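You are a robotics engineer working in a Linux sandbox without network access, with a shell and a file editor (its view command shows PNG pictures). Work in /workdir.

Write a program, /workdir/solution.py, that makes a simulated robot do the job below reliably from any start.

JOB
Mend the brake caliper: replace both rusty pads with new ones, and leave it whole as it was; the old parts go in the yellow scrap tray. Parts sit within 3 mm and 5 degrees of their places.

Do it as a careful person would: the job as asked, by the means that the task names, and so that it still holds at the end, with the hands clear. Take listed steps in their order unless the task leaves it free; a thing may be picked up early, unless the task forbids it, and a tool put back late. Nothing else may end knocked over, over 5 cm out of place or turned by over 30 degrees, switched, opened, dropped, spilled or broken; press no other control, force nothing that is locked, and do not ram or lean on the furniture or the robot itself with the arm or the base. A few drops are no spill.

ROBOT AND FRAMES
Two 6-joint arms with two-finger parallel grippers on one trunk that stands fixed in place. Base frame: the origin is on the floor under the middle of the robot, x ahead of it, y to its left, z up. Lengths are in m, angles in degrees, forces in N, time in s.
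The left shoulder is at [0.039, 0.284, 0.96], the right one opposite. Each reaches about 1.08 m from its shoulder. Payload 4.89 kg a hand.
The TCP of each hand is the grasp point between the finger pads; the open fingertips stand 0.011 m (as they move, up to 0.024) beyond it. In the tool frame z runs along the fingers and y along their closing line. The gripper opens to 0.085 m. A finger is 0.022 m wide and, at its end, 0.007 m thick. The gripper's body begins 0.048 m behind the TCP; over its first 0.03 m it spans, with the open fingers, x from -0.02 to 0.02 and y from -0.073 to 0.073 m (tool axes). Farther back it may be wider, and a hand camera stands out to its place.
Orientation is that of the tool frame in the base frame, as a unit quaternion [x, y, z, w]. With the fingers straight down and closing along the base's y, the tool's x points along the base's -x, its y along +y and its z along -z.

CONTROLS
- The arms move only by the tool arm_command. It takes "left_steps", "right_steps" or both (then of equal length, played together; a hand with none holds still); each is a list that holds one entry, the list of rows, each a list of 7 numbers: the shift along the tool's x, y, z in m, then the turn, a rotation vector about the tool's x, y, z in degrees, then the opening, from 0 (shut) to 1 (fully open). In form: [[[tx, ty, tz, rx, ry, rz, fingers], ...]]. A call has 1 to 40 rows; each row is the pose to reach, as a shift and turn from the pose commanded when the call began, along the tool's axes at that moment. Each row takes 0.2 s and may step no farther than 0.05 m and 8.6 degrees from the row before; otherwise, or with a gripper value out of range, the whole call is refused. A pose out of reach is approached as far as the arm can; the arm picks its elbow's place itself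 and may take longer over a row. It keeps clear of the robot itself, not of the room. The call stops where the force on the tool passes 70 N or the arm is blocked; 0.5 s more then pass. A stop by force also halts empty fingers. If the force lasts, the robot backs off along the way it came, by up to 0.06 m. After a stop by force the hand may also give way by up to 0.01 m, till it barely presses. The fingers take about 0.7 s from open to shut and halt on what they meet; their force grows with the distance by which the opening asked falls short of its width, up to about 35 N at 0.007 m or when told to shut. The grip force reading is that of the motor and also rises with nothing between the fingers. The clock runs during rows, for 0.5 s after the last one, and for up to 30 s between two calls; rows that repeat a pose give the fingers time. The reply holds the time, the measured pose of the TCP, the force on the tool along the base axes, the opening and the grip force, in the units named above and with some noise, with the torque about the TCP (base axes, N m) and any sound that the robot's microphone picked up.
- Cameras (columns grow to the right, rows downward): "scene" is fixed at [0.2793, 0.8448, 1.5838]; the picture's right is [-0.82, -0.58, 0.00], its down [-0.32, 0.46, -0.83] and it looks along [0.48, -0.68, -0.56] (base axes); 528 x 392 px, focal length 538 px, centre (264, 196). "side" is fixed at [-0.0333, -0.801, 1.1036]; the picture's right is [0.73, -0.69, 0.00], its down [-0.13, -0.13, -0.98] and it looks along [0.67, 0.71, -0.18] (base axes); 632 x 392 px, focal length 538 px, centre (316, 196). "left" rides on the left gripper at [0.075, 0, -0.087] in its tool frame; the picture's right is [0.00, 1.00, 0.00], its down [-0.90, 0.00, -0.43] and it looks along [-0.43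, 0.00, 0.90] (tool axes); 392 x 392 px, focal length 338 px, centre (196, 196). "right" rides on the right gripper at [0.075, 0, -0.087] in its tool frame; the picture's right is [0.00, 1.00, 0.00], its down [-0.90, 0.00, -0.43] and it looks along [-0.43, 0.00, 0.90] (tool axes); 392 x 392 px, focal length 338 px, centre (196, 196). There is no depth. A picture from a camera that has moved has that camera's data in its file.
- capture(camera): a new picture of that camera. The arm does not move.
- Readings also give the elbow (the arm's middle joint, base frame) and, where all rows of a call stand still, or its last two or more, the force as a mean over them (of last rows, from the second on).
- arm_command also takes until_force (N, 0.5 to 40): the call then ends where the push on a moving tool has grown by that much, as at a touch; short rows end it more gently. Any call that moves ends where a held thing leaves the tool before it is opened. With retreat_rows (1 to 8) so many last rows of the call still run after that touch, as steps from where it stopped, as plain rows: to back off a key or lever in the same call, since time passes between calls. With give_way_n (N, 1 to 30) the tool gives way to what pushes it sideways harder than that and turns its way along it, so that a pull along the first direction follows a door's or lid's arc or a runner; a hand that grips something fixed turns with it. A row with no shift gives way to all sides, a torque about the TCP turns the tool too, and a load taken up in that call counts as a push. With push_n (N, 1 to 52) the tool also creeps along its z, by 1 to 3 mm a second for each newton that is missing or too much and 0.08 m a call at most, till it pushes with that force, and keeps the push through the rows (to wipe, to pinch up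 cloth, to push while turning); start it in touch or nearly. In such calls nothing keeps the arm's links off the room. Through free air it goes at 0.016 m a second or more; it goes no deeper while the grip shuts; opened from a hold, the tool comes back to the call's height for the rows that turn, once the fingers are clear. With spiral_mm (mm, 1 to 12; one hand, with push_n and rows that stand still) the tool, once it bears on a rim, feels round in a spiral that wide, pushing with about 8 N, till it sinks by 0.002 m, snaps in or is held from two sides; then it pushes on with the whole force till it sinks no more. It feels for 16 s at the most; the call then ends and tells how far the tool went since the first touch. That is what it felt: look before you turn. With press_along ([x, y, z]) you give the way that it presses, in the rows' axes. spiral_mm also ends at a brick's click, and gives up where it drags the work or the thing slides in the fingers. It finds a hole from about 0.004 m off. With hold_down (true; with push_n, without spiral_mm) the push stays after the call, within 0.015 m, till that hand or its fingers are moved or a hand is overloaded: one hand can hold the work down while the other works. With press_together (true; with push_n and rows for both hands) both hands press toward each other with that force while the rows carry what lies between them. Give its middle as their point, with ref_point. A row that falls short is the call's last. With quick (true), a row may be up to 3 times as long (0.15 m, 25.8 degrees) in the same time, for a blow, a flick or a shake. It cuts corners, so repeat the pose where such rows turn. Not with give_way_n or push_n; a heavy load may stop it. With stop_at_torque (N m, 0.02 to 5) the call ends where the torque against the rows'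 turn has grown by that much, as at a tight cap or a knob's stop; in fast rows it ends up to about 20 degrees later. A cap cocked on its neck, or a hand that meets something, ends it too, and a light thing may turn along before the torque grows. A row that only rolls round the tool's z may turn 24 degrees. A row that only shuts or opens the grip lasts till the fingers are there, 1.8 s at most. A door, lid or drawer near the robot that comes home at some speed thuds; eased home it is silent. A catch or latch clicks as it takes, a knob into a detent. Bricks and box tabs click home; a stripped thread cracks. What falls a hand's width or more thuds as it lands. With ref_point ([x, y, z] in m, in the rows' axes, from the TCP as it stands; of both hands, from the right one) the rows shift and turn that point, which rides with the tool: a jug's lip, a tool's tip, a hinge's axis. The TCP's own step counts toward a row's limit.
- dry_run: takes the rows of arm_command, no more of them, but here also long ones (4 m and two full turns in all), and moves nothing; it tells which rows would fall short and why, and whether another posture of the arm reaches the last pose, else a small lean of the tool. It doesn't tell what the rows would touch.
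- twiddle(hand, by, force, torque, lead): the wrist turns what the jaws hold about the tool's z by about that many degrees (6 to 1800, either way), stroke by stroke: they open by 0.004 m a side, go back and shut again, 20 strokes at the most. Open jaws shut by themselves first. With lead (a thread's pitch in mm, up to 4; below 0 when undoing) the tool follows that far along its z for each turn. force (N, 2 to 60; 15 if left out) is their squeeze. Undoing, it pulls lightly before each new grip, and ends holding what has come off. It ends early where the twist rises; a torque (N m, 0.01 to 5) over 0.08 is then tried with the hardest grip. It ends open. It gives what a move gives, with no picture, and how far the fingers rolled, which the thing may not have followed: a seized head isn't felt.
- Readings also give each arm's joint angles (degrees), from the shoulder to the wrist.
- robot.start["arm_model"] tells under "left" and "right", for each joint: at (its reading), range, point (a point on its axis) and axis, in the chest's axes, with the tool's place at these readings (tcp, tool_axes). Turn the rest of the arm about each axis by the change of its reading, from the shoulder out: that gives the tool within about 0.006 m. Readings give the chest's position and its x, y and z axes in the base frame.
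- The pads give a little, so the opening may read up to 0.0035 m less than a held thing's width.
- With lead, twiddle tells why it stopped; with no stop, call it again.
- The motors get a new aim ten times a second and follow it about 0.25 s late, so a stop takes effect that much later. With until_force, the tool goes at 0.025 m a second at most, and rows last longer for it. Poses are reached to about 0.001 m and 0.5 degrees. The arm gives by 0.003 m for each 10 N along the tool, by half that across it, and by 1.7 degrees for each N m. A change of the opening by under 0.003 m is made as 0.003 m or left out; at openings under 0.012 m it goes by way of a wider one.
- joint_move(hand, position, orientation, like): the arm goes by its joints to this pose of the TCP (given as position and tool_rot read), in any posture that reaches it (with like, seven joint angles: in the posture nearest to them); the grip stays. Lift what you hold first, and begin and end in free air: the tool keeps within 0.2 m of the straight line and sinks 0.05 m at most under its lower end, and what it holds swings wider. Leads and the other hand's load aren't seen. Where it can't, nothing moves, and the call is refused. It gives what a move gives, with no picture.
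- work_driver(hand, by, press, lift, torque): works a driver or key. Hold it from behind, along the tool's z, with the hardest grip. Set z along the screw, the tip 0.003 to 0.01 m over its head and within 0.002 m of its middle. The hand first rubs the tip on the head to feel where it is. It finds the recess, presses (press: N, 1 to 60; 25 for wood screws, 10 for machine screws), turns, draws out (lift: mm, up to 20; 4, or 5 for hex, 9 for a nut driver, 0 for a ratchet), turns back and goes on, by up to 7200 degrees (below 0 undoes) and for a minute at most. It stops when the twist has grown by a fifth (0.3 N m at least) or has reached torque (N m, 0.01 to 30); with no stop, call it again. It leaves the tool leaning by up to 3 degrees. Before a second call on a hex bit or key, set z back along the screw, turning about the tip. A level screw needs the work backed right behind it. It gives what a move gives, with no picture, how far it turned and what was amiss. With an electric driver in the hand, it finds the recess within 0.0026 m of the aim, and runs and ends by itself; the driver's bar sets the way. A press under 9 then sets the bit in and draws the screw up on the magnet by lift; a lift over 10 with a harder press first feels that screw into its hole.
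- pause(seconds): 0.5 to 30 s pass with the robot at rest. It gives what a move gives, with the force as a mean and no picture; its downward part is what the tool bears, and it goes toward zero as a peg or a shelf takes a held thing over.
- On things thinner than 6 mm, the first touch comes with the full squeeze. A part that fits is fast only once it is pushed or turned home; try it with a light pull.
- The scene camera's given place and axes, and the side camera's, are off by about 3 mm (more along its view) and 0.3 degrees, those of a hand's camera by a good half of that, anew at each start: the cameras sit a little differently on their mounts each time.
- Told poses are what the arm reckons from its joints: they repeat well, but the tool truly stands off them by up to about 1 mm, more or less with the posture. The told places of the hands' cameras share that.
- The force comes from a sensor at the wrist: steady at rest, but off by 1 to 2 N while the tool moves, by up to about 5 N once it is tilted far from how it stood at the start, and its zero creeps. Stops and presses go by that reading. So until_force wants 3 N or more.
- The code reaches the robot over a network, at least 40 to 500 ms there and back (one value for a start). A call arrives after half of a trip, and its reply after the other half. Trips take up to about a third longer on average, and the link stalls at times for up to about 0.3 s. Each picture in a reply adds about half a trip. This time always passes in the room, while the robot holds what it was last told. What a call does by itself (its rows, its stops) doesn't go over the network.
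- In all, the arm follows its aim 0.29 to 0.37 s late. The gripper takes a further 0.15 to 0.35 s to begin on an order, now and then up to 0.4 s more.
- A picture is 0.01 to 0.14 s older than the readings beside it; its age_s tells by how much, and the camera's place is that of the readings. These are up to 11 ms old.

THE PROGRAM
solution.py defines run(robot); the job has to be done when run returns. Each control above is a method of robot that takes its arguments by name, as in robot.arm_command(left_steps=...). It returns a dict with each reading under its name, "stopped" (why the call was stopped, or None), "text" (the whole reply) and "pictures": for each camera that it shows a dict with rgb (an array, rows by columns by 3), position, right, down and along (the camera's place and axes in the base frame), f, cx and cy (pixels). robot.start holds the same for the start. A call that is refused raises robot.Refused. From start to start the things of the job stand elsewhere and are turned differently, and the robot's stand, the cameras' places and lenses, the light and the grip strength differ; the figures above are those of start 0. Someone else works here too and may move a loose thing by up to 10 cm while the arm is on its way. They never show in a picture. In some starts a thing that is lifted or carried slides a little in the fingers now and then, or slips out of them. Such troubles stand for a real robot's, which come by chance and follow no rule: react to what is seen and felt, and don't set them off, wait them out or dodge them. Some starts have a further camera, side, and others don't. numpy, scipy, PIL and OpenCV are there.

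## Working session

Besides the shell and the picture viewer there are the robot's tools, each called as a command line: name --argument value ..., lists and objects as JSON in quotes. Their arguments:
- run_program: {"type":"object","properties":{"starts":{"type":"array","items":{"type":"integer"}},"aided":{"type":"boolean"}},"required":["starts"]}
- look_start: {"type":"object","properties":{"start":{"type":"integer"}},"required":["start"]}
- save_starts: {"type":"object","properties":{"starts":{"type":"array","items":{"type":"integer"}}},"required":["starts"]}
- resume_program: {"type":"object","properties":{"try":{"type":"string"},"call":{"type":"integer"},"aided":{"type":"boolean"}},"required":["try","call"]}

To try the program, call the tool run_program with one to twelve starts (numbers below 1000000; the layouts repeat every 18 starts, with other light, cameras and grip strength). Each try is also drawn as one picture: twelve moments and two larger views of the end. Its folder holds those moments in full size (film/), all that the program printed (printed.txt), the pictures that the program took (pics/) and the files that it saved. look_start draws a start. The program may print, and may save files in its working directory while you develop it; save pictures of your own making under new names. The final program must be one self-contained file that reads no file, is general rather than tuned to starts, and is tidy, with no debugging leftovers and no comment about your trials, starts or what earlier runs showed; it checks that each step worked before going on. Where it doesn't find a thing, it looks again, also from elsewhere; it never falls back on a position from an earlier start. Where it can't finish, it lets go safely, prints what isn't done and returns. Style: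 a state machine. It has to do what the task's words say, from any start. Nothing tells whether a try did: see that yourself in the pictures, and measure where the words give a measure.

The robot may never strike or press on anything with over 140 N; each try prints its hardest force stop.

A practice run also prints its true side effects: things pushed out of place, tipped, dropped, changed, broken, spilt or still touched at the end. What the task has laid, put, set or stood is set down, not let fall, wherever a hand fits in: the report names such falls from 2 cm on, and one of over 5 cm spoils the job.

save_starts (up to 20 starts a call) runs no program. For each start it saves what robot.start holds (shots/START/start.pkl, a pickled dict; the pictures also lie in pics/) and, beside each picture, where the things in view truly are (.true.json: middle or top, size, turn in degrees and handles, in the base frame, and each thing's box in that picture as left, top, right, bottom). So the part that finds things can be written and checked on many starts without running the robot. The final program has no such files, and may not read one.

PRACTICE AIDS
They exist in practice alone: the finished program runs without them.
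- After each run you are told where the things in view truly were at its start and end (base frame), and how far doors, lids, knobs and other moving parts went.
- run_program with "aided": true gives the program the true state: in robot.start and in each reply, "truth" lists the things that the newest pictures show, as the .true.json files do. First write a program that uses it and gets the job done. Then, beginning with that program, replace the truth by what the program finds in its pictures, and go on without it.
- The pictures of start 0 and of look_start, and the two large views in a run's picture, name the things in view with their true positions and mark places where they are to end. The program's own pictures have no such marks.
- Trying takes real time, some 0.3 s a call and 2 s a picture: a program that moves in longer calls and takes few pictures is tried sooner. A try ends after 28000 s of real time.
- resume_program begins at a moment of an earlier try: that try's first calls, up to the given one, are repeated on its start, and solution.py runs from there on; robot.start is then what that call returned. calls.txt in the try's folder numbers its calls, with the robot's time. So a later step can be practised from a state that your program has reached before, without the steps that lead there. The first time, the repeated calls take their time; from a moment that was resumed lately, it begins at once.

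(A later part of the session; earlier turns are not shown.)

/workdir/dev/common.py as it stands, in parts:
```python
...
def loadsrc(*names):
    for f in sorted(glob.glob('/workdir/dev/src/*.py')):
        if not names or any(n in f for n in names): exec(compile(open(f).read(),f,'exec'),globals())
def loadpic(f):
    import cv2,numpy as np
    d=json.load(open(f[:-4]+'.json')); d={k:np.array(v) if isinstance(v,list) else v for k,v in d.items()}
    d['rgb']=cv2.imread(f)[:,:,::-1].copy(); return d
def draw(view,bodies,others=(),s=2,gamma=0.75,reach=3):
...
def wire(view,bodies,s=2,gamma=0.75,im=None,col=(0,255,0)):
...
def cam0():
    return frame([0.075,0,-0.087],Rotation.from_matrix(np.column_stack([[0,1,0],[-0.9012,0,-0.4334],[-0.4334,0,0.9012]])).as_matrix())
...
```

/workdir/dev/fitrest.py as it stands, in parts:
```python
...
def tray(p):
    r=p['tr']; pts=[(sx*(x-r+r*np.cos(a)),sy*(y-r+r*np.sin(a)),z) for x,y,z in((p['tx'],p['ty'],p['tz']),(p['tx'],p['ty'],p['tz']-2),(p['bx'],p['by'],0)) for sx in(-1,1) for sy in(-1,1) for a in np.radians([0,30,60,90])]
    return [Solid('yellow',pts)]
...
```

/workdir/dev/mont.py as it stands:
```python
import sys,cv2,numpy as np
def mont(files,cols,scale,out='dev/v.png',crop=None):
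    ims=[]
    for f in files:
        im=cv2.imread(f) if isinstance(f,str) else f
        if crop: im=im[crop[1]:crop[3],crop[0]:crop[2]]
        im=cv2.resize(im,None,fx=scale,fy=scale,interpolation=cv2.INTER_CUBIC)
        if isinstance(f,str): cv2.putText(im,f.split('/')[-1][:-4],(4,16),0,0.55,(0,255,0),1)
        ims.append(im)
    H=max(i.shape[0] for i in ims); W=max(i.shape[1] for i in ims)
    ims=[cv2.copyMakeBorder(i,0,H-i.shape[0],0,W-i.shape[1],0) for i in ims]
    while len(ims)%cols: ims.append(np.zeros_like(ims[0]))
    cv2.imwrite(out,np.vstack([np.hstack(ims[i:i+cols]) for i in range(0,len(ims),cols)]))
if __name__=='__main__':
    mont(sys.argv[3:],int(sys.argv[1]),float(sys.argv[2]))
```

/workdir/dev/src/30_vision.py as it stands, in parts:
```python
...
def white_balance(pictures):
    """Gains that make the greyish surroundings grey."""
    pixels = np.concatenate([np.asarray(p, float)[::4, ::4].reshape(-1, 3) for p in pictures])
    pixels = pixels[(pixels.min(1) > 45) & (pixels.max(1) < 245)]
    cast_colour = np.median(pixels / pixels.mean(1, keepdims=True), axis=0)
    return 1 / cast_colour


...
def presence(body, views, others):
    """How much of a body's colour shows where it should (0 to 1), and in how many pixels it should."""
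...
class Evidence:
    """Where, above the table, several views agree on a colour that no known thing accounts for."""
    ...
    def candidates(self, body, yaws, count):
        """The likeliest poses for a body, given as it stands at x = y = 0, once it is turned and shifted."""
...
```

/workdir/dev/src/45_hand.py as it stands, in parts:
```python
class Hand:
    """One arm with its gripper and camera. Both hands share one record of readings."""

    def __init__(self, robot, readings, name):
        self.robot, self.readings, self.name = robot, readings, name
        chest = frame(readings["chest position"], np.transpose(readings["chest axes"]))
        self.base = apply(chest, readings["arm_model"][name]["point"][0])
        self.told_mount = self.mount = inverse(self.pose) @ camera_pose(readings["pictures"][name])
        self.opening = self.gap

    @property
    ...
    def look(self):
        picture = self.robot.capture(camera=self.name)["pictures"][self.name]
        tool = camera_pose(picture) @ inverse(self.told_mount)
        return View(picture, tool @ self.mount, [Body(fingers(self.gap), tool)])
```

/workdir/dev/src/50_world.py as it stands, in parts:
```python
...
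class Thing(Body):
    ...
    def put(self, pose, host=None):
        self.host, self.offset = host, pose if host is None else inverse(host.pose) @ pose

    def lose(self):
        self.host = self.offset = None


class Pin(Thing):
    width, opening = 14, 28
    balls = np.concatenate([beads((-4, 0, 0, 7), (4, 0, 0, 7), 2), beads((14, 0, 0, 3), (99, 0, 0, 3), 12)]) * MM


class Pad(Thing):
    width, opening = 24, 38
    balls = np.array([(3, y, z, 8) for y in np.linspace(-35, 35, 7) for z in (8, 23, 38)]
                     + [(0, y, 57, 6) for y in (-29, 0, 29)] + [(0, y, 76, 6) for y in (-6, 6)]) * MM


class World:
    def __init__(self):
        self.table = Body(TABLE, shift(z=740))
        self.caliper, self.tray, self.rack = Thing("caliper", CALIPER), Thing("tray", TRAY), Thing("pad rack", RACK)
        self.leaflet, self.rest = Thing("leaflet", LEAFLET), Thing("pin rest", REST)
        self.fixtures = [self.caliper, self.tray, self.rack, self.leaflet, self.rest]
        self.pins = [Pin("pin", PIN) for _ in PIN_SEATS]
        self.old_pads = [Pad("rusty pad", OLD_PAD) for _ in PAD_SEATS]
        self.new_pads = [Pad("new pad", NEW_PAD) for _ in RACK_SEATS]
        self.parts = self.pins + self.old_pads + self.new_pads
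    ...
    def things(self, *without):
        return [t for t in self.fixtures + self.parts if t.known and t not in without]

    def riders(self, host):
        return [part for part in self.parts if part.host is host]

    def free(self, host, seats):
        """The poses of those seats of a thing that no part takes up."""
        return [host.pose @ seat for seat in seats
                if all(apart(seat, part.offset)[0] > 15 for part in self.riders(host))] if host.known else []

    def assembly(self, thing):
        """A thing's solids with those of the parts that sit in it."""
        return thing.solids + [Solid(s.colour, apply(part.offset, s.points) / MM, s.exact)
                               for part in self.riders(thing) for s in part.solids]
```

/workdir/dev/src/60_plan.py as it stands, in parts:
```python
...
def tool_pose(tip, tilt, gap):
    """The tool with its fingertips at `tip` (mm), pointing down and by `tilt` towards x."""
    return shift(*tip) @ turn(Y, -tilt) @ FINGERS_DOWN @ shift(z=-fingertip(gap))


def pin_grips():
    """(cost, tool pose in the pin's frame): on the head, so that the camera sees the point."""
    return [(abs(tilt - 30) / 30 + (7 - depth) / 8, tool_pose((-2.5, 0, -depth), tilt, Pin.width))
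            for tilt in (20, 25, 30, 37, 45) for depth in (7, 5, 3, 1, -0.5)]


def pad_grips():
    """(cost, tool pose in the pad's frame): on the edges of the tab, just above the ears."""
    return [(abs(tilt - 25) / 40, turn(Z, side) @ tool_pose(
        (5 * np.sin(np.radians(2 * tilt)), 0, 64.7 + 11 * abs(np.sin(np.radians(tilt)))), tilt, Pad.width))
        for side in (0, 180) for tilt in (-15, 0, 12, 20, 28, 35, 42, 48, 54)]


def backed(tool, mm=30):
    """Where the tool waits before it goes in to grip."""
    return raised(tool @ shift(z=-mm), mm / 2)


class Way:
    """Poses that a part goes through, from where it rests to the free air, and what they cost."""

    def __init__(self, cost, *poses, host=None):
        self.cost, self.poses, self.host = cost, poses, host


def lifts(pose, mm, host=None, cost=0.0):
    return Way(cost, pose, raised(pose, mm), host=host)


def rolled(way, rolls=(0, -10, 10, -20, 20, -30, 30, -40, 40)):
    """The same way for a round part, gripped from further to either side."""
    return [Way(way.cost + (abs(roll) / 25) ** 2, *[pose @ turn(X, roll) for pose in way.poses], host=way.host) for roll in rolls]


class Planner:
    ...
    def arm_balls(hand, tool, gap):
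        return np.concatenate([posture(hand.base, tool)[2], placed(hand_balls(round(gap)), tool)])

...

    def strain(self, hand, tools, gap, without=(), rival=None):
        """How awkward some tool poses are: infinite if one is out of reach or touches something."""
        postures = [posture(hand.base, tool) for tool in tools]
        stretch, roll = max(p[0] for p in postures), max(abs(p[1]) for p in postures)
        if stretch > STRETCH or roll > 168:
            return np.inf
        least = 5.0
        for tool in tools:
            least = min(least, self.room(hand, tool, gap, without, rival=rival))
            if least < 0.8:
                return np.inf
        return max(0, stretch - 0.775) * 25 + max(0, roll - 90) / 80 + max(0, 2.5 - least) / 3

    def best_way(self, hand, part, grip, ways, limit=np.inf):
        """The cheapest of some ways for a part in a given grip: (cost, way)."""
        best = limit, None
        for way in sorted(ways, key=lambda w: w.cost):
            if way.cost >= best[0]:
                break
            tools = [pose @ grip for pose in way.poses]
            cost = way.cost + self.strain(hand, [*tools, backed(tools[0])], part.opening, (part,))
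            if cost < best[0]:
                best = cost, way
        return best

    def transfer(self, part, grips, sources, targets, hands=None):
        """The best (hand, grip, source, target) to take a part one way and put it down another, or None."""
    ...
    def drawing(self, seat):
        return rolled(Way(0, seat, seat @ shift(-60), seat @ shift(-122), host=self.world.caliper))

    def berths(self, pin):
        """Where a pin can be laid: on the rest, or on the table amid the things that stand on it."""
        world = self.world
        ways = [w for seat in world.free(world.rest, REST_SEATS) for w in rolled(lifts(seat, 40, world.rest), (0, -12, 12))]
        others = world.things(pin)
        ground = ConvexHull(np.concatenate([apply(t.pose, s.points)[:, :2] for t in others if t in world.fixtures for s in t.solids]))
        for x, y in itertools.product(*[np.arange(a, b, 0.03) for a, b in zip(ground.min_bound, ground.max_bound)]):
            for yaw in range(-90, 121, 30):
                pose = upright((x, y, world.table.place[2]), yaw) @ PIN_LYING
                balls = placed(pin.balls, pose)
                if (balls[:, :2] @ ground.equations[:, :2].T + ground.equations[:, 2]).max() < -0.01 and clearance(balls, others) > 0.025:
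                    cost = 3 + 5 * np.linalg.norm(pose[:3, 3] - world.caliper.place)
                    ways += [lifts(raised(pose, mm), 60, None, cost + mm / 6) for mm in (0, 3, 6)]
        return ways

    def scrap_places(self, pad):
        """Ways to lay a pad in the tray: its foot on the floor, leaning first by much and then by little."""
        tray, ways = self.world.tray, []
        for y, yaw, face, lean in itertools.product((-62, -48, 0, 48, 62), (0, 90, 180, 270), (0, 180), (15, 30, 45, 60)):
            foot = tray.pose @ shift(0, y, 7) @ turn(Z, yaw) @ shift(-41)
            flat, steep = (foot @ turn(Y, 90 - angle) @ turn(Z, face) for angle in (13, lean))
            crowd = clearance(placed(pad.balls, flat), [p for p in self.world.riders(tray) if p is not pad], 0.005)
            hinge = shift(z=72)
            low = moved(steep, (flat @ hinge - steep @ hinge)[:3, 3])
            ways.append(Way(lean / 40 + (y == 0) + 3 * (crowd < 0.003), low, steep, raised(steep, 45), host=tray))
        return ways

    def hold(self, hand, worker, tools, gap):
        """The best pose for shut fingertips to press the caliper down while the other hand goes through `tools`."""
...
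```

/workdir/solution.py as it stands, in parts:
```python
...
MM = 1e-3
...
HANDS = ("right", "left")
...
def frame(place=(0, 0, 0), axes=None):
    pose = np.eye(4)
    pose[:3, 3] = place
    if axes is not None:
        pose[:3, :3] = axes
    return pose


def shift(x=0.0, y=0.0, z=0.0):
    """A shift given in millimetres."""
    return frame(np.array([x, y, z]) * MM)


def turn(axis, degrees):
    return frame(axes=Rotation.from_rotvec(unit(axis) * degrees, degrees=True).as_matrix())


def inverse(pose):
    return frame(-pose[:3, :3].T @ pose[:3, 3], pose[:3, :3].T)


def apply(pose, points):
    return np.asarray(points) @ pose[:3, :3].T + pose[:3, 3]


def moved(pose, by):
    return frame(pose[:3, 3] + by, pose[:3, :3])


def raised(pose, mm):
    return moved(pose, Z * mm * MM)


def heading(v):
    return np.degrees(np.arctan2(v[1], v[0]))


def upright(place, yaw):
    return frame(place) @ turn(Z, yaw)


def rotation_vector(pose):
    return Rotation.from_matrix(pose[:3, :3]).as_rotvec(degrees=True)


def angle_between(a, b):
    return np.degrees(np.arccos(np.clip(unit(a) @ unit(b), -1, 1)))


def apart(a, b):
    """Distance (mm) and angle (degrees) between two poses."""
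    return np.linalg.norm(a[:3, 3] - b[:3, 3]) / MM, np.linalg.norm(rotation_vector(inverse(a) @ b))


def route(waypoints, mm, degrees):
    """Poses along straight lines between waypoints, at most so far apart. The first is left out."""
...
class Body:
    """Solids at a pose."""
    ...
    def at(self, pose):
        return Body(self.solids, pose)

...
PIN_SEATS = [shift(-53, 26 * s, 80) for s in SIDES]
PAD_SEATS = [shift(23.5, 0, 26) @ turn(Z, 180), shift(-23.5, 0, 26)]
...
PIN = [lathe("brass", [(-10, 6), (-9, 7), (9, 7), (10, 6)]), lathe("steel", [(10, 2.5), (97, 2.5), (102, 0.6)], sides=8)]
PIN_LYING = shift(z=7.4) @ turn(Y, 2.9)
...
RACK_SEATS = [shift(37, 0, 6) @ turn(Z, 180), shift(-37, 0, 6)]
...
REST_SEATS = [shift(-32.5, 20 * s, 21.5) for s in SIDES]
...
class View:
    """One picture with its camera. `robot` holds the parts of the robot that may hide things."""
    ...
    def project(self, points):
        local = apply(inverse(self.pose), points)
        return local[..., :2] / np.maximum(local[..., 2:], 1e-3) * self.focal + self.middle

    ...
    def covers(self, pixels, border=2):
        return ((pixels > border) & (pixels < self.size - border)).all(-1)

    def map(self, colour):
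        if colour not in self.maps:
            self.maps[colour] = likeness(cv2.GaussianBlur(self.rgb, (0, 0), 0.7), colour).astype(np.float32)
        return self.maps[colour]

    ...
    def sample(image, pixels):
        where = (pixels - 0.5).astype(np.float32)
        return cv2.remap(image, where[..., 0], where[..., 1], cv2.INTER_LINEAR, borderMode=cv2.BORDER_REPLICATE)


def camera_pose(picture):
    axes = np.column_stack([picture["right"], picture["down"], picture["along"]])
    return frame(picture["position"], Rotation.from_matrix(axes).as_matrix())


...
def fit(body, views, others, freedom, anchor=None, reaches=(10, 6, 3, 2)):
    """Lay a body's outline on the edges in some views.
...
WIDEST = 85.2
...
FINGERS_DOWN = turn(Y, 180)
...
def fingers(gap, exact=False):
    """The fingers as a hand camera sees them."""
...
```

```bash
cd /workdir && python3 - <<'E'
s=open('dev/src/45_hand.py').read()
s=s.replace('''        self.told_mount = self.mount = inverse(self.pose) @ camera_pose(readings["pictures"][name])
        self.opening = self.gap
''','''        self.side = np.sign(self.base[1])
        self.home = frame(self.base + (0.39, -0.04 * self.side, 0.16)) @ FINGERS_DOWN
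        self.opening = self.gap
        picture = readings["pictures"][name]
        self.first_pictures = [picture["rgb"]]
        self.told_mount = inverse(self.pose) @ camera_pose(picture)
        seen, support = fit(Body(fingers(self.gap, exact=True), np.eye(4)), [View(picture, self.told_mount)], [],
                            (2, 2, 2, 0.2, 0.2, 0.2), self.told_mount, (12, 6, 3, 2))
        self.mount = inverse(seen.pose) @ self.told_mount if support > 0.4 else self.told_mount
''')
s=s.replace('''        return View(picture, tool @ self.mount, [Body(fingers(self.gap), tool)])''','''        self.first_pictures = [*self.first_pictures, picture["rgb"]][:3]
        return View(picture, tool @ self.mount, [Body(fingers(self.gap), tool)], white_balance(self.first_pictures))''')
s=s.replace('''    """One arm with its gripper and camera. Both hands share one record of readings."""''','''    """One arm with its gripper and camera. The camera's true place is taken from where it sees the fingers."""''')
open('dev/src/45_hand.py','w').write(s)

s=open('dev/src/60_plan.py').read()
a=s.index('class Way:'); b=s.index('def lifts(')
s=s[:a]+'''class Way:
    """Poses that a part goes through, from where it rests to the free air. They go along with their host."""

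    def __init__(self, cost, *poses, host=None):
        self.cost, self.host = cost, host
        self.offsets = np.array(poses) if host is None else inverse(host.pose) @ np.array(poses)

    @property
    def poses(self):
        return self.offsets if self.host is None else self.host.pose @ self.offsets


'''+s[b:]
s=s.replace("def strain(self, hand, tools, gap, without=(), rival=None):","def strain(self, hand, tools, gap, without=(), rival=None, needed=0.8):").replace("if least < 0.8:","if least < needed:")
s=s.replace("def best_way(self, hand, part, grip, ways, limit=np.inf):","def best_way(self, hand, part, grip, ways, limit=np.inf, needed=0.8):").replace("part.opening, (part,))","part.opening, (part,), needed=needed)")
s=s.replace("rolled(lifts(seat, 40, world.rest)","rolled(lifts(seat, 70, world.rest)").replace("raised(steep, 45)","raised(steep, 70)")
s=s.replace("seat @ shift(-60), seat @ shift(-122)","seat @ shift(-60), seat @ shift(-118)")
open('dev/src/60_plan.py','w').write(s)
E
cat > dev/src/70_eyes.py <<'E'


# ---------------------------------------------------------------- measuring and finding things

class Eyes:
    """Keeps the world up to date from pictures."""

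    def __init__(self, world, hands):
        self.world, self.hands = world, hands

    def around(self, *without):
        return [thing for thing in self.world.things(*without) if thing.host not in self.hands]

    def look(self, hand):
        view = hand.look()
        view.robot += [Body(fingers(other.gap), other.pose) for other in self.hands if other is not hand]
        for load in self.world.riders(hand):
            load.seen = self.measure_in_hand(load, hand, view)
            view.robot.append(load.at(load.pose))
        return view

    def best_fit(self, solids, poses, views, others, freedom, reaches, anchor=np.eye(4)):
        """(quality, pose) of the best fit from several first guesses."""
        results = [(0.0, None)]
        for pose in poses:
            body, support = fit(Body(solids, pose), views, others, freedom, pose @ anchor, reaches)
            shown, pixels = presence(body, views, others)
            outlined = support if any(solid.exact for solid in solids) else 0.8
            results.append((shown * outlined * min(1, pixels / 60), body.pose))
            if results[-1][0] > 0.7:
                break
        return max(results, key=lambda result: result[0])

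    def measure(self, thing, views, freedom, reaches=(14, 7, 3, 2), needed=0.35):
        """Measure a thing anew. False if it isn't about where it was."""
        quality, pose = self.best_fit(thing.solids, [thing.pose], views, self.around(thing), freedom, reaches)
        if quality > needed:
            thing.put(pose, thing.host)
        return quality > needed

    def measure_in_hand(self, part, hand, view):
        """A held part can only slide and swing between the fingers."""
        if isinstance(part, Pin):
            guesses = [part.pose @ shift(x, 0, z) for x, z in ((0, 0), (0, -4), (4, 0), (-4, 0))]
            quality, pose = self.best_fit(PIN[:1], guesses, [view], [], (1, 0.3, 1.5, 0, 0.5, 0), (10, 5, 2))
        else:
            pivot = shift(z=75)
            guesses = [part.pose @ shift(z=-down) @ pivot @ turn(Y, swing) @ inverse(pivot)
                       for swing in (0, -12, 12, -25, 25, -45, 45) for down in (0, 7)]
            quality, pose = self.best_fit(part.solids, guesses, [view], self.around(), (4, 0.7, 5, 1, 8, 1),
                                          (16, 8, 4, 2), pivot)
        if quality > 0.3:
            part.put(pose, hand)
        return quality > 0.3

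    def measure_point(self, pin, view):
        """Find how far a held pin dips from where its point ends against the red caliper."""
        dips = np.arange(-25, 25.1, 0.2)
        across = np.array([(100.5, y, 0) for y in (-0.4, 0.4, -5, 5)]) * MM
        pixels = view.project(np.array([apply(pin.pose @ turn(Y, dip), across) for dip in dips]))
        red = view.sample(view.map("red"), pixels) * view.covers(pixels)[..., :1]
        beside = red[:, 2:].max(1)
        shaft = np.minimum(beside, 1 - red[:, :2].mean(1))
        steps = np.convolve(shaft, np.r_[np.ones(20) / 20, 0, np.zeros(20)] - np.r_[np.zeros(21), np.ones(20) / 20], "same")
        best = (steps - np.abs(dips) / 100).argmax()
        if steps[best] > 0.4:
            pin.put(pin.pose @ turn(Y, dips[best]), pin.host)
        return steps[best] > 0.4

    def locate(self, thing, views):
        """Search the table for a standing thing, together with the parts that sit in it."""
        solids, others = self.world.assembly(thing), self.around(thing, *self.world.riders(thing))
        yaws = heading(thing.pose[:, 0]) + np.arange(-60, 61, 6) if thing.known else np.arange(0, 360, 8)
        guesses = Evidence(views, others).candidates(Body(solids, self.world.table.pose), yaws, 4)
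        freedom, reaches = (10, 10, 1, 0, 0, 10), (6, 4, 2)
        quality, pose = self.best_fit(solids, [pose for _, pose in guesses], views, others, freedom, reaches)
        if thing.known:
            there, same = self.best_fit(solids, [thing.pose], views, others, freedom, reaches)
            if there > max(0.25, quality - 0.08):
                quality, pose = there, same
        if quality > 0.25:
            thing.put(pose)
        return quality > 0.25

    def seek(self, part, views):
        """Search for a part in the seats that it fits, in the tray and on the table."""
        world, others = self.world, self.around(part)
        if isinstance(part, Pin):
            places = [(world.rest, world.free(world.rest, REST_SEATS), (4, 1, 0.5, 0, 0, 1)),
                      (world.caliper, [seat @ shift(-out) for seat in world.free(world.caliper, PIN_SEATS)
                                       for out in range(0, 90, 8)], (4, 0.5, 0.5, 0, 0, 0))]
            stances = [PIN_LYING]
        else:
            places = [(host, world.free(host, seats), (2, 1, 1, 0.5, 3, 1))
                      for host, seats in ((world.rack, RACK_SEATS), (world.caliper, PAD_SEATS))]
            stances = part.stances
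        evidence = Evidence(views, others)
        lying = [pose for stance in stances for _, pose in
                 evidence.candidates(Body(part.solids, world.table.pose @ shift(z=1) @ stance), np.arange(0, 360, 12), 4)]
        results = [(*self.best_fit(part.solids, poses, views, others, freedom, (5, 3, 2)), host)
                   for host, poses, freedom in places + [(None, lying, (6, 6, 6, 4, 4, 4))]]
        quality, pose, host = max(results, key=lambda result: result[0])
        if quality > 0.25:
            part.put(pose, world.tray if host is None and world.in_tray(pose @ part.middle) else host)
        return quality > 0.25
E
cat > dev/src/80_job.py <<'E'


# ---------------------------------------------------------------- the job

STANDING = (4, 4, 2, 0.4, 0.4, 3)


class Setback(Exception):
    """A step didn't work out. The job looks again and goes on from what it then sees."""


class Job:
    def __init__(self, robot):
        readings = dict(robot.start)
        self.robot, self.world = robot, World()
        self.hands = [Hand(robot, readings, name) for name in HANDS]
        self.planner, self.eyes = Planner(self.world, self.hands), Eyes(self.world, self.hands)
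        self.holder = None
        self.setbacks = 0
        self.unpinned = False

    # ---- the state machine

    def run(self):
        state = self.survey
        while state:
            try:
                state = state()
            except (Setback, self.robot.Refused) as setback:
                print(f"{state.__name__}: {setback}")
                self.setbacks += 1
                state = self.survey if self.setbacks < 3 else None

    def next_state(self):
        """The step that is due, judged by where the parts are."""
        world = self.world
        pads_to_change = any(p.host is not world.tray for p in world.old_pads) or not all(map(world.seated, world.new_pads))
        if pads_to_change and any(pin.host in (world.caliper, *self.hands) for pin in world.pins):
            return self.draw_pin
        if any(pad.host is not world.tray for pad in world.old_pads):
            return self.scrap_pad
        if pads_to_change:
            return self.fit_pad
        if not all(map(world.seated, world.pins)):
            return self.push_pin
        return self.finish

    def survey(self):
        world, views = self.world, []
        self.let_go_of_caliper()
        for hand in self.hands:
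            if not world.riders(hand):
                for swing, tilt in ((0, 15), (50, 28)):
                    place = hand.base + (0.52, -0.22 * hand.side, 0.13)
                    self.travel(hand, upright(place, -swing * hand.side) @ turn(Y, -tilt) @ FINGERS_DOWN, WIDEST, alone=False)
                    views.append(self.eyes.look(hand))
        for thing in world.fixtures:
            if not self.eyes.locate(thing, views) and thing in (world.caliper, world.tray, world.rack):
                raise Setback(f"the {thing.name} isn't to be seen")
        for part in world.parts:
            if not part.known and not self.eyes.seek(part, views):
                raise Setback(f"a {part.name} isn't to be seen")
        return self.next_state()

    def draw_pin(self):
        world, planner = self.world, self.planner
        pin = self.held(world.pins)
        if not pin:
            pin = next(pin for pin in world.pins if pin.host is world.caliper)
            hand, grip, way, _ = self.choose(pin, pin_grips(), planner.drawing(pin.pose), planner.berths(pin))
            self.take(hand, pin, grip, way, hold_caliper=True)
            for pose in way.poses[1:]:
                if self.move(hand, pose @ grip, step=5, settle=0, until_force=40):
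                    raise Setback("the pin doesn't come out")
        hand = pin.host
        way = self.bring(hand, pin, lambda: planner.berths(pin))
        self.move(hand, raised(way.poses[0], -3) @ inverse(pin.offset), step=4, until_force=3)
        self.release(hand, pin, way.poses[0] if way.host else world.dropped(pin), way.host)
        self.sight(hand, pin)
        return self.next_state()

    def scrap_pad(self):
        world, planner = self.world, self.planner
        self.let_go_of_caliper()
        pad = self.held(world.old_pads)
        if not pad:
            pad = next(pad for pad in world.old_pads[::-1] if pad.host is not world.tray)
            hand, grip, way, _ = self.choose(pad, pad_grips(), [lifts(pad.pose, 75, pad.host)], planner.scrap_places(pad))
            self.take(hand, pad, grip, way)
            if self.move(hand, raised(hand.pose, 75), step=5, settle=0, until_force=15):
                raise Setback("the pad doesn't come out")
        hand = pad.host
        way = self.bring(hand, pad, lambda: planner.scrap_places(pad))
        low, steep, _ = way.poses
        self.move(hand, steep @ inverse(pad.offset), step=5, settle=0, until_force=5)
        self.move(hand, low @ inverse(pad.offset), step=4, until_force=25)
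        self.release(hand, pad, world.laid(pad, steep), world.tray)
        self.sight(hand, pad)
        return self.next_state()

    def fit_pad(self):
        world, planner = self.world, self.planner
        self.let_go_of_caliper()

        def seats():
            return [lifts(seat, 75, world.caliper, k / 2) for k, seat in enumerate(world.free(world.caliper, PAD_SEATS))]

        pad = self.held(world.new_pads)
        if not pad:
            pad = next(pad for pad in world.new_pads if not world.seated(pad))
            hand, grip, way, _ = self.choose(pad, pad_grips(), [lifts(pad.pose, 35, pad.host)], seats())
            self.take(hand, pad, grip, way)
            if self.move(hand, raised(hand.pose, 35), step=5, settle=0, until_force=15):
                raise Setback("the pad doesn't come out")
        hand = pad.host
        seat = self.bring(hand, pad, seats).poses[0]
        self.move(hand, raised(seat, 66) @ inverse(pad.offset), step=8)
        self.move(hand, raised(seat, -5) @ inverse(pad.offset), step=4, until_force=7)
        if pad.place[2] - seat[2, 3] > 4 * MM:
            self.move(hand, moved(hand.pose, Z * (seat[2, 3] + 0.075 - pad.place[2])), step=8)
            raise Setback("the pad catches on its way in")
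        self.release(hand, pad, seat, world.caliper)
        self.sight(hand, pad)
        return self.next_state()

    def push_pin(self):
        world, planner = self.world, self.planner

        def seats():
            return [way for seat in world.free(world.caliper, PIN_SEATS) for way in planner.drawing(seat)]

        pin = self.held(world.pins)
        if not pin:
            pin = next(pin for pin in world.pins if not world.seated(pin))
            sources = rolled(lifts(pin.pose, 30, pin.host), (0, -12, 12))
            hand, grip, way, target = self.choose(pin, pin_grips(), sources, seats())
            self.travel(hand, backed(target.poses[0] @ grip, 45), WIDEST)
            self.hold_caliper(hand, target.poses @ grip)
            self.take(hand, pin, grip, way)
            self.move(hand, raised(hand.pose, 30), step=8, settle=0)
        hand = pin.host
        way = self.bring(hand, pin, seats, (1, 1, 0.6, 0, 0, 0.3))
        seat = way.poses[0]
        self.move(hand, seat @ shift(-100) @ inverse(pin.offset), step=8)
        self.move(hand, seat @ shift(-52) @ inverse(pin.offset), step=4, settle=0, until_force=7)
        self.move(hand, seat @ shift(14) @ inverse(pin.offset), step=4, settle=0, until_force=35)
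        self.release(hand, pin, seat, world.caliper)
        self.sight(hand, pin)
        return self.next_state()

    def finish(self):
        self.let_go_of_caliper()
        for hand in self.hands:
            self.travel(hand, hand.home, WIDEST, alone=False)
        print("Both pads are changed.")

    # ---- steps that the states share

    def held(self, parts):
        return next((part for part in parts if part.host in self.hands), None)

    def choose(self, part, grips, sources, targets):
        choice = self.planner.transfer(part, grips, sources, targets)
        if not choice:
            raise Setback(f"no hand can take the {part.name} to its place")
        return choice

    def move(self, hand, *waypoints, **options):
        """Move a hand and notice if its load slips out. Tells why the robot stopped, if it did."""
        stopped = hand.move(*waypoints, **options)
        for load in self.world.riders(hand):
            if hand.gap < 3:
                load.lose()
                raise Setback(f"the {load.name} slipped out of the fingers")
        return stopped

    def travel(self, hand, goal, opening=None, alone=True):
        """Go through free air, feeling for obstacles on the last stretch if it is low."""
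        other = self.planner.other(hand)
        if alone and other is not self.holder and not self.world.riders(other) and apart(other.pose, other.home)[0] > 30:
            self.travel(other, other.home, WIDEST, alone=False)
        path = self.planner.path(hand, goal, hand.gap if opening is None else opening)
        if not path:
            raise Setback("no clear path")
        near = goal if goal[2, 3] > self.world.table.place[2] + 0.14 else route([goal, path[-2]], 35, 90)[0]
        step = 25 if self.world.riders(hand) else 45
        if (self.move(hand, *path[:-1], near, step=step, opening=opening)
                or apart(near, goal)[0] > 3 and self.move(hand, goal, step=5, until_force=10)):
            self.move(hand, raised(hand.pose, 30))
            raise Setback("the arm met something on its way")

    def sight(self, hand, part):
        """Measure a resting part, and the thing that it rests in, from close by."""
        view, host = self.eyes.look(hand), part.host
        if host is self.world.caliper and not self.eyes.measure(host, [view], STANDING):
            raise Setback(f"the {host.name} isn't where it was")
        if not self.eyes.measure(part, [view], part.play(self.world), needed=0.25):
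            part.lose()
            raise Setback(f"the {part.name} isn't where it should be")

    def take(self, hand, part, grip, way, hold_caliper=False):
        """Go to a part, measure it and grip it."""
        aim = inverse(part.pose) @ way.poses[0] @ grip
        self.travel(hand, backed(part.pose @ aim), part.opening)
        if hold_caliper:
            self.hold_caliper(hand, way.poses @ grip)
        self.sight(hand, part)
        tool = part.pose @ aim
        stopped = self.move(hand, tool @ shift(z=-14), tool, step=5, settle=1, until_force=8)
        if not stopped:
            self.move(hand, opening=0)
        if stopped or abs(hand.gap - part.width) > 4:
            self.move(hand, opening=part.opening, settle=1)
            self.move(hand, backed(hand.pose))
            raise Setback(f"the fingers missed the {part.name}")
        part.host, part.offset = hand, inverse(grip)

    def bring(self, hand, part, targets, freedom=STANDING):
        """Carry a part till it hovers, measured in the fingers, before a place that is measured too."""
        for tried in range(4):
            ways = targets()
            for way in ways:
                distance, angle = apart(way.poses[-1], part.pose)
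                way.cost += tried and min(3, distance / 30 + angle / 10)
            _, way = self.planner.best_way(hand, part, inverse(part.offset), ways, needed=-1.5)
            if not way:
                raise Setback(f"the {part.name} can't be put in place as it is held")
            distance, angle = apart(way.poses[-1], part.pose)
            if tried and distance < 8 and angle < 5:
                return way
            self.travel(hand, way.poses[-1] @ inverse(part.offset))
            view = self.eyes.look(hand)
            if way.host and not self.eyes.measure(way.host, [view], freedom, needed=0.25):
                raise Setback(f"the {way.host.name} isn't where it was")
            if isinstance(part, Pin) and way.host is self.world.caliper:
                self.eyes.measure_point(part, view)
        raise Setback(f"the {part.name} doesn't come to rest before its place")

    def release(self, hand, part, pose, host):
        part.put(pose, host)
        self.move(hand, opening=part.opening, settle=1)
        self.move(hand, hand.pose @ shift(z=-14), backed(hand.pose, 36), step=12)

    def hold_caliper(self, worker, tools):
        """Press the caliper down with the other hand, clear of a worker that has it in view and will go through `tools`."""
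        hand, tools = self.planner.other(worker), [*tools, worker.pose]
        if self.holder is hand and self.planner.strain(
                worker, tools, Pin.opening, self.world.things(), self.planner.arm_balls(hand, hand.pose, 0)) < np.inf:
            return
        self.let_go_of_caliper()
        self.watch_caliper(worker)
        tool = self.planner.hold(hand, worker, tools, Pin.opening)
        if tool is None:
            raise Setback("the other hand can't reach the caliper")
        tool = inverse(self.world.caliper.pose) @ tool
        self.travel(hand, raised(self.world.caliper.pose @ tool, 45), 0, alone=False)
        self.watch_caliper(worker)
        tool = self.world.caliper.pose @ tool
        self.holder = hand
        self.move(hand, raised(tool, 18), step=12, settle=0)
        if not self.move(hand, raised(tool, -8), step=4, until_force=5) or apart(hand.pose, tool)[0] > 7:
            raise Setback("the holding hand missed the caliper")
        self.move(hand, settle=10, push_n=30, hold_down=True, press_along=[float(v) for v in -hand.pose[2, :3]])
        self.watch_caliper(worker)

    def watch_caliper(self, hand):
        if not self.eyes.measure(self.world.caliper, [self.eyes.look(hand)], STANDING):
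            raise Setback("the caliper isn't where it was")

    def let_go_of_caliper(self):
        hand, self.holder = self.holder, None
        if hand:
            self.move(hand, raised(hand.pose, 65), step=12)


def run(robot):
    Job(robot).run()
E
python3 - <<'E'
s=open('/workdir/dev/src/50_world.py').read()
s=s.replace('''    width, opening = 14, 28
''','''    width, opening, middle = 14, 28, shift(20)
''').replace('''    width, opening = 24, 38
''','''    width, opening, middle = 24, 38, shift(z=35)
''')
s=s.replace('''12)]) * MM

''','''12)]) * MM

    def play(self, world):
        """How far it may be off where it rests."""
        return {world.caliper: (3, 0.4, 0.4, 0, 0, 0), world.rest: (3, 1.5, 1, 0, 0.5, 1)}.get(self.host, (5, 5, 1, 0, 0, 8))

''',1)
s=s.replace('''for y in (-6, 6)]) * MM
''','''for y in (-6, 6)]) * MM

    @property
    def stances(self):
        """Lying on its back and on its lining."""
        return [frame(Z * height) @ turn(Y, angle) @ inverse(self.middle)
                for height, angle in ((0.0025, -90), (self.solids[-1].high[0], 90))]

    def play(self, world):
        """How far it may be off where it rests."""
        return {world.caliper: (1.5, 1.5, 2, 1, 2, 1), world.rack: (3, 3, 2, 0.5, 2, 2)}.get(self.host, (2, 8, 8, 8, 2, 2))
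''',1)
s+='''
    def seated(self, part):
        """Whether a part sits in the caliper as it should."""
        if part.host is not self.caliper:
            return False
        if isinstance(part, Pin):
            return part.offset[0, 3] > PIN_SEATS[0][0, 3] - 1.5 * MM
        return any(distance < 2.8 and angle < 4.5 for distance, angle in
                   (apart(seat @ part.middle, part.offset @ part.middle) for seat in PAD_SEATS))

    def in_tray(self, pose):
        return (np.abs(apply(inverse(self.tray.pose), pose[:3, 3]) / MM - (0, 0, 10)) < (55, 118, 25)).all()

    def dropped(self, pin):
        """How a pin will lie once it is let go just over the table."""
        return upright((*pin.place[:2], self.table.place[2]), heading(pin.pose[:, 0])) @ PIN_LYING

    def laid(self, pad, leaning):
        """How a pad that leans with its foot on the tray's floor will lie."""
        stance = pad.stances[int(leaning[2, 0] < 0)]
        place = upright((*leaning[:2, 3], self.tray.place[2] + 0.004), heading(leaning[:, 2]) - heading(stance[:, 2]))
        return place @ moved(stance, stance[:3, 2] * pad.middle[2, 3])
'''
open('/workdir/dev/src/50_world.py','w').write(s)
E
cat > dev/debug.py <<'E'


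# ======== development only
import pickle, time as _time, traceback
np.set_printoptions(precision=1, suppress=True, linewidth=220)
_S = dict(truth=None, job=None, n=0)
_NAMES = {"caliper": "red caliper", "tray": "yellow scrap tray", "pin": "pad pin", "rusty pad": "rusty pad", "new pad": "new blue pad", "leaflet": "brake pad leaflet"}
def _err(th, pose=None):
    pose = th.pose if pose is None else pose
    T = [t for t in _S["truth"] or [] if t["name"] == _NAMES.get(th.name) and "centre" in t]
    if not T or pose is None: return ""
    c = apply(pose, np.array({"caliper": (0, 0, 44.5), "tray": (0, 0, 14), "pin": (46, 0, 0), "rusty pad": (1.5, 0, 41), "new pad": (5, 0, 41), "leaflet": (0, 0, 133)}[th.name]) * MM)
    t = min(T, key=lambda t: np.linalg.norm(t["centre"] - c))
    return f"err {pose[:3, :3].T @ (c - t['centre']) / MM} yaw {heading(pose[:, 0]):.1f}/{(t['yaw'] + 270) % 360 - 180:.0f} tilt {angle_between(pose[:3, 2], Z):.1f}/{t.get('tilt')}"
class _Spy:
    def __init__(s, r): s.r, s.start, s.Refused = r, r.start, r.Refused
    def __getattr__(s, k):
        def f(**kw):
            o = getattr(s.r, k)(**kw); _S["n"] += 1
            if o.get("truth"): _S["truth"] = o["truth"]
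            if k == "arm_command":
                h = "left" if "left_steps" in kw else "right"; opt = {a: b for a, b in kw.items() if "steps" not in a and a != "press_along"}
                if opt or o["stopped"] or "short" in o["text"]:
                    print(f"  #{_S['n']} {o['time_s']:.0f}s {h[0]} {opt} F{np.array(o[h + '_wrist_force'])} gap {o[h + '_finger_gap'] * 1e3:.1f} {str(o['stopped'] or '')[:70]}" + (o["text"][:300] if "short" in o["text"] else ""))
            return o
        return f
def _wrap(cls, name, after):
    old = getattr(cls, name)
    def new(self, *a, **k):
        r = old(self, *a, **k); after(self, r, *a, **k); return r
    new.__name__ = name; setattr(cls, name, new)
def _bf(self, r, solids, poses, views, others, *a, **k): _S["q"], _S["pose"], _S["views"], _S["others"], _S["solids"] = r[0], r[1], views, others, solids
_wrap(Eyes, "best_fit", _bf)
def _keep(tag):
    L = _S.setdefault("log", [])
    L.append((_S["n"], tag, _S["q"], _S["pose"], [(s.colour, s.points, s.exact) for s in _S["solids"]],
              [(v.rgb.clip(0, 255).astype(np.uint8), v.pose, [([(s.colour, s.points, s.exact) for s in b.solids], b.pose) for b in v.robot]) for v in _S["views"]],
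              [(o.name, o.pose) for o in _S["others"]]))
def _m(self, r, th, *a, **k):
    print(f" #{_S['n']} see {th.name} q{_S['q']:.2f} {'' if r else 'FAILED '}{_err(th, _S['pose'])}" + (f" in {th.host.name} {th.offset[:3, 3] / MM} {rotation_vector(th.offset)}" if th.host is not None and th.known else "")); _keep(th.name)
for _n in ("measure", "locate", "seek"): _wrap(Eyes, _n, _m)
def _mh(self, r, th, hand, view):
    g = inverse(th.offset) @ shift(z=24.2)
    print(f" #{_S['n']} hand {th.name} q{_S['q']:.2f} {'' if r else 'FAILED '}tip {g[:3, 3] / MM} t{np.degrees(np.arccos(-g[2, 2])):.1f} {_err(th)}"); _keep("hand " + th.name)
_wrap(Eyes, "measure_in_hand", _mh)
_wrap(Eyes, "measure_point", lambda self, r, th, v: print(f"   point {r} t{np.degrees(np.arccos(-th.offset[2, 2])):.1f} {_err(th)}"))
def _ch(self, r, part, *a):
    g = r[1] @ shift(z=24.2); print(f" plan {part.name} {r[0].name} tip {g[:3, 3] / MM} t{np.degrees(np.arccos(-g[2, 2])):.0f} cost {r[2].cost:.1f} {r[3].cost:.1f}")
_wrap(Job, "choose", _ch)
_wrap(Job, "next_state", lambda self, r: print(f"== #{_S['n']} {r.__name__}"))
_rel = Job.release
def _release(self, hand, part, pose, host):
    print(f"   release at {(inverse(pose) @ part.pose)[:3, 3] / MM}"); _rel(self, hand, part, pose, host)
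Job.release = _release
_run = run
def run(robot):
    t0 = _time.process_time()
    try: _run(_Spy(robot))
    except Exception: traceback.print_exc(); print(traceback.format_exc())
    print("cpu", round(_time.process_time() - t0)); pickle.dump(_S.get("log", []), open("log.pkl", "wb"))
E
cat > dev/build.sh <<'E'
cd /workdir; if [ "$1" = final ]; then cat dev/src/*.py > solution.py; else cat dev/src/*.py dev/debug.py > solution.py; fi; python3 -c "import ast;ast.parse(open('solution.py').read())"; wc -l solution.py
E
cat > dev/tpoint.py <<'E'
exec(open('dev/common.py').read()); loadsrc()
np.set_printoptions(precision=2,suppress=True,linewidth=200)
class H: pass
ims=[]
for f in('runs/004_start0/pics/027_right.png','runs/004_start0/pics/051_right.png','runs/004_start0/pics/032_right.png'):
    pc=loadpic(f); h=H(); h.pose=camera_pose(pc)@inverse(cam0()); v=View(pc,camera_pose(pc)@shift(-0.77,-0.21,-0.91),[Body(fingers(14),h.pose)],np.array([1.07,1,0.93]))
    w=World(); e=Eyes(w,[h]); p=w.pins[0]; p.host=h; p.offset=inverse(tool_pose((-3,0,-6.5),30,14))
    print(e.measure_in_hand(p,h,v),(inverse(p.offset)@shift(z=24.2))[:3,3]/MM,e.measure_point(p,v),np.degrees(np.arccos(-p.offset[2,2])))
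    ims.append(np.hstack([wire(v,[p],s=5)[1050:1800,830:1130],draw(v,[p],s=5)[1050:1800,830:1130]]))
mont(ims,3,1)
E
python3 dev/tpoint.py
```

```text
True [-3.11  0.01 -6.49] True 25.82568026600644
True [-3.22 -0.02 -7.84] True 31.57975721700541
True [-6.8  -0.   -5.04] False 30.016963151792588
```

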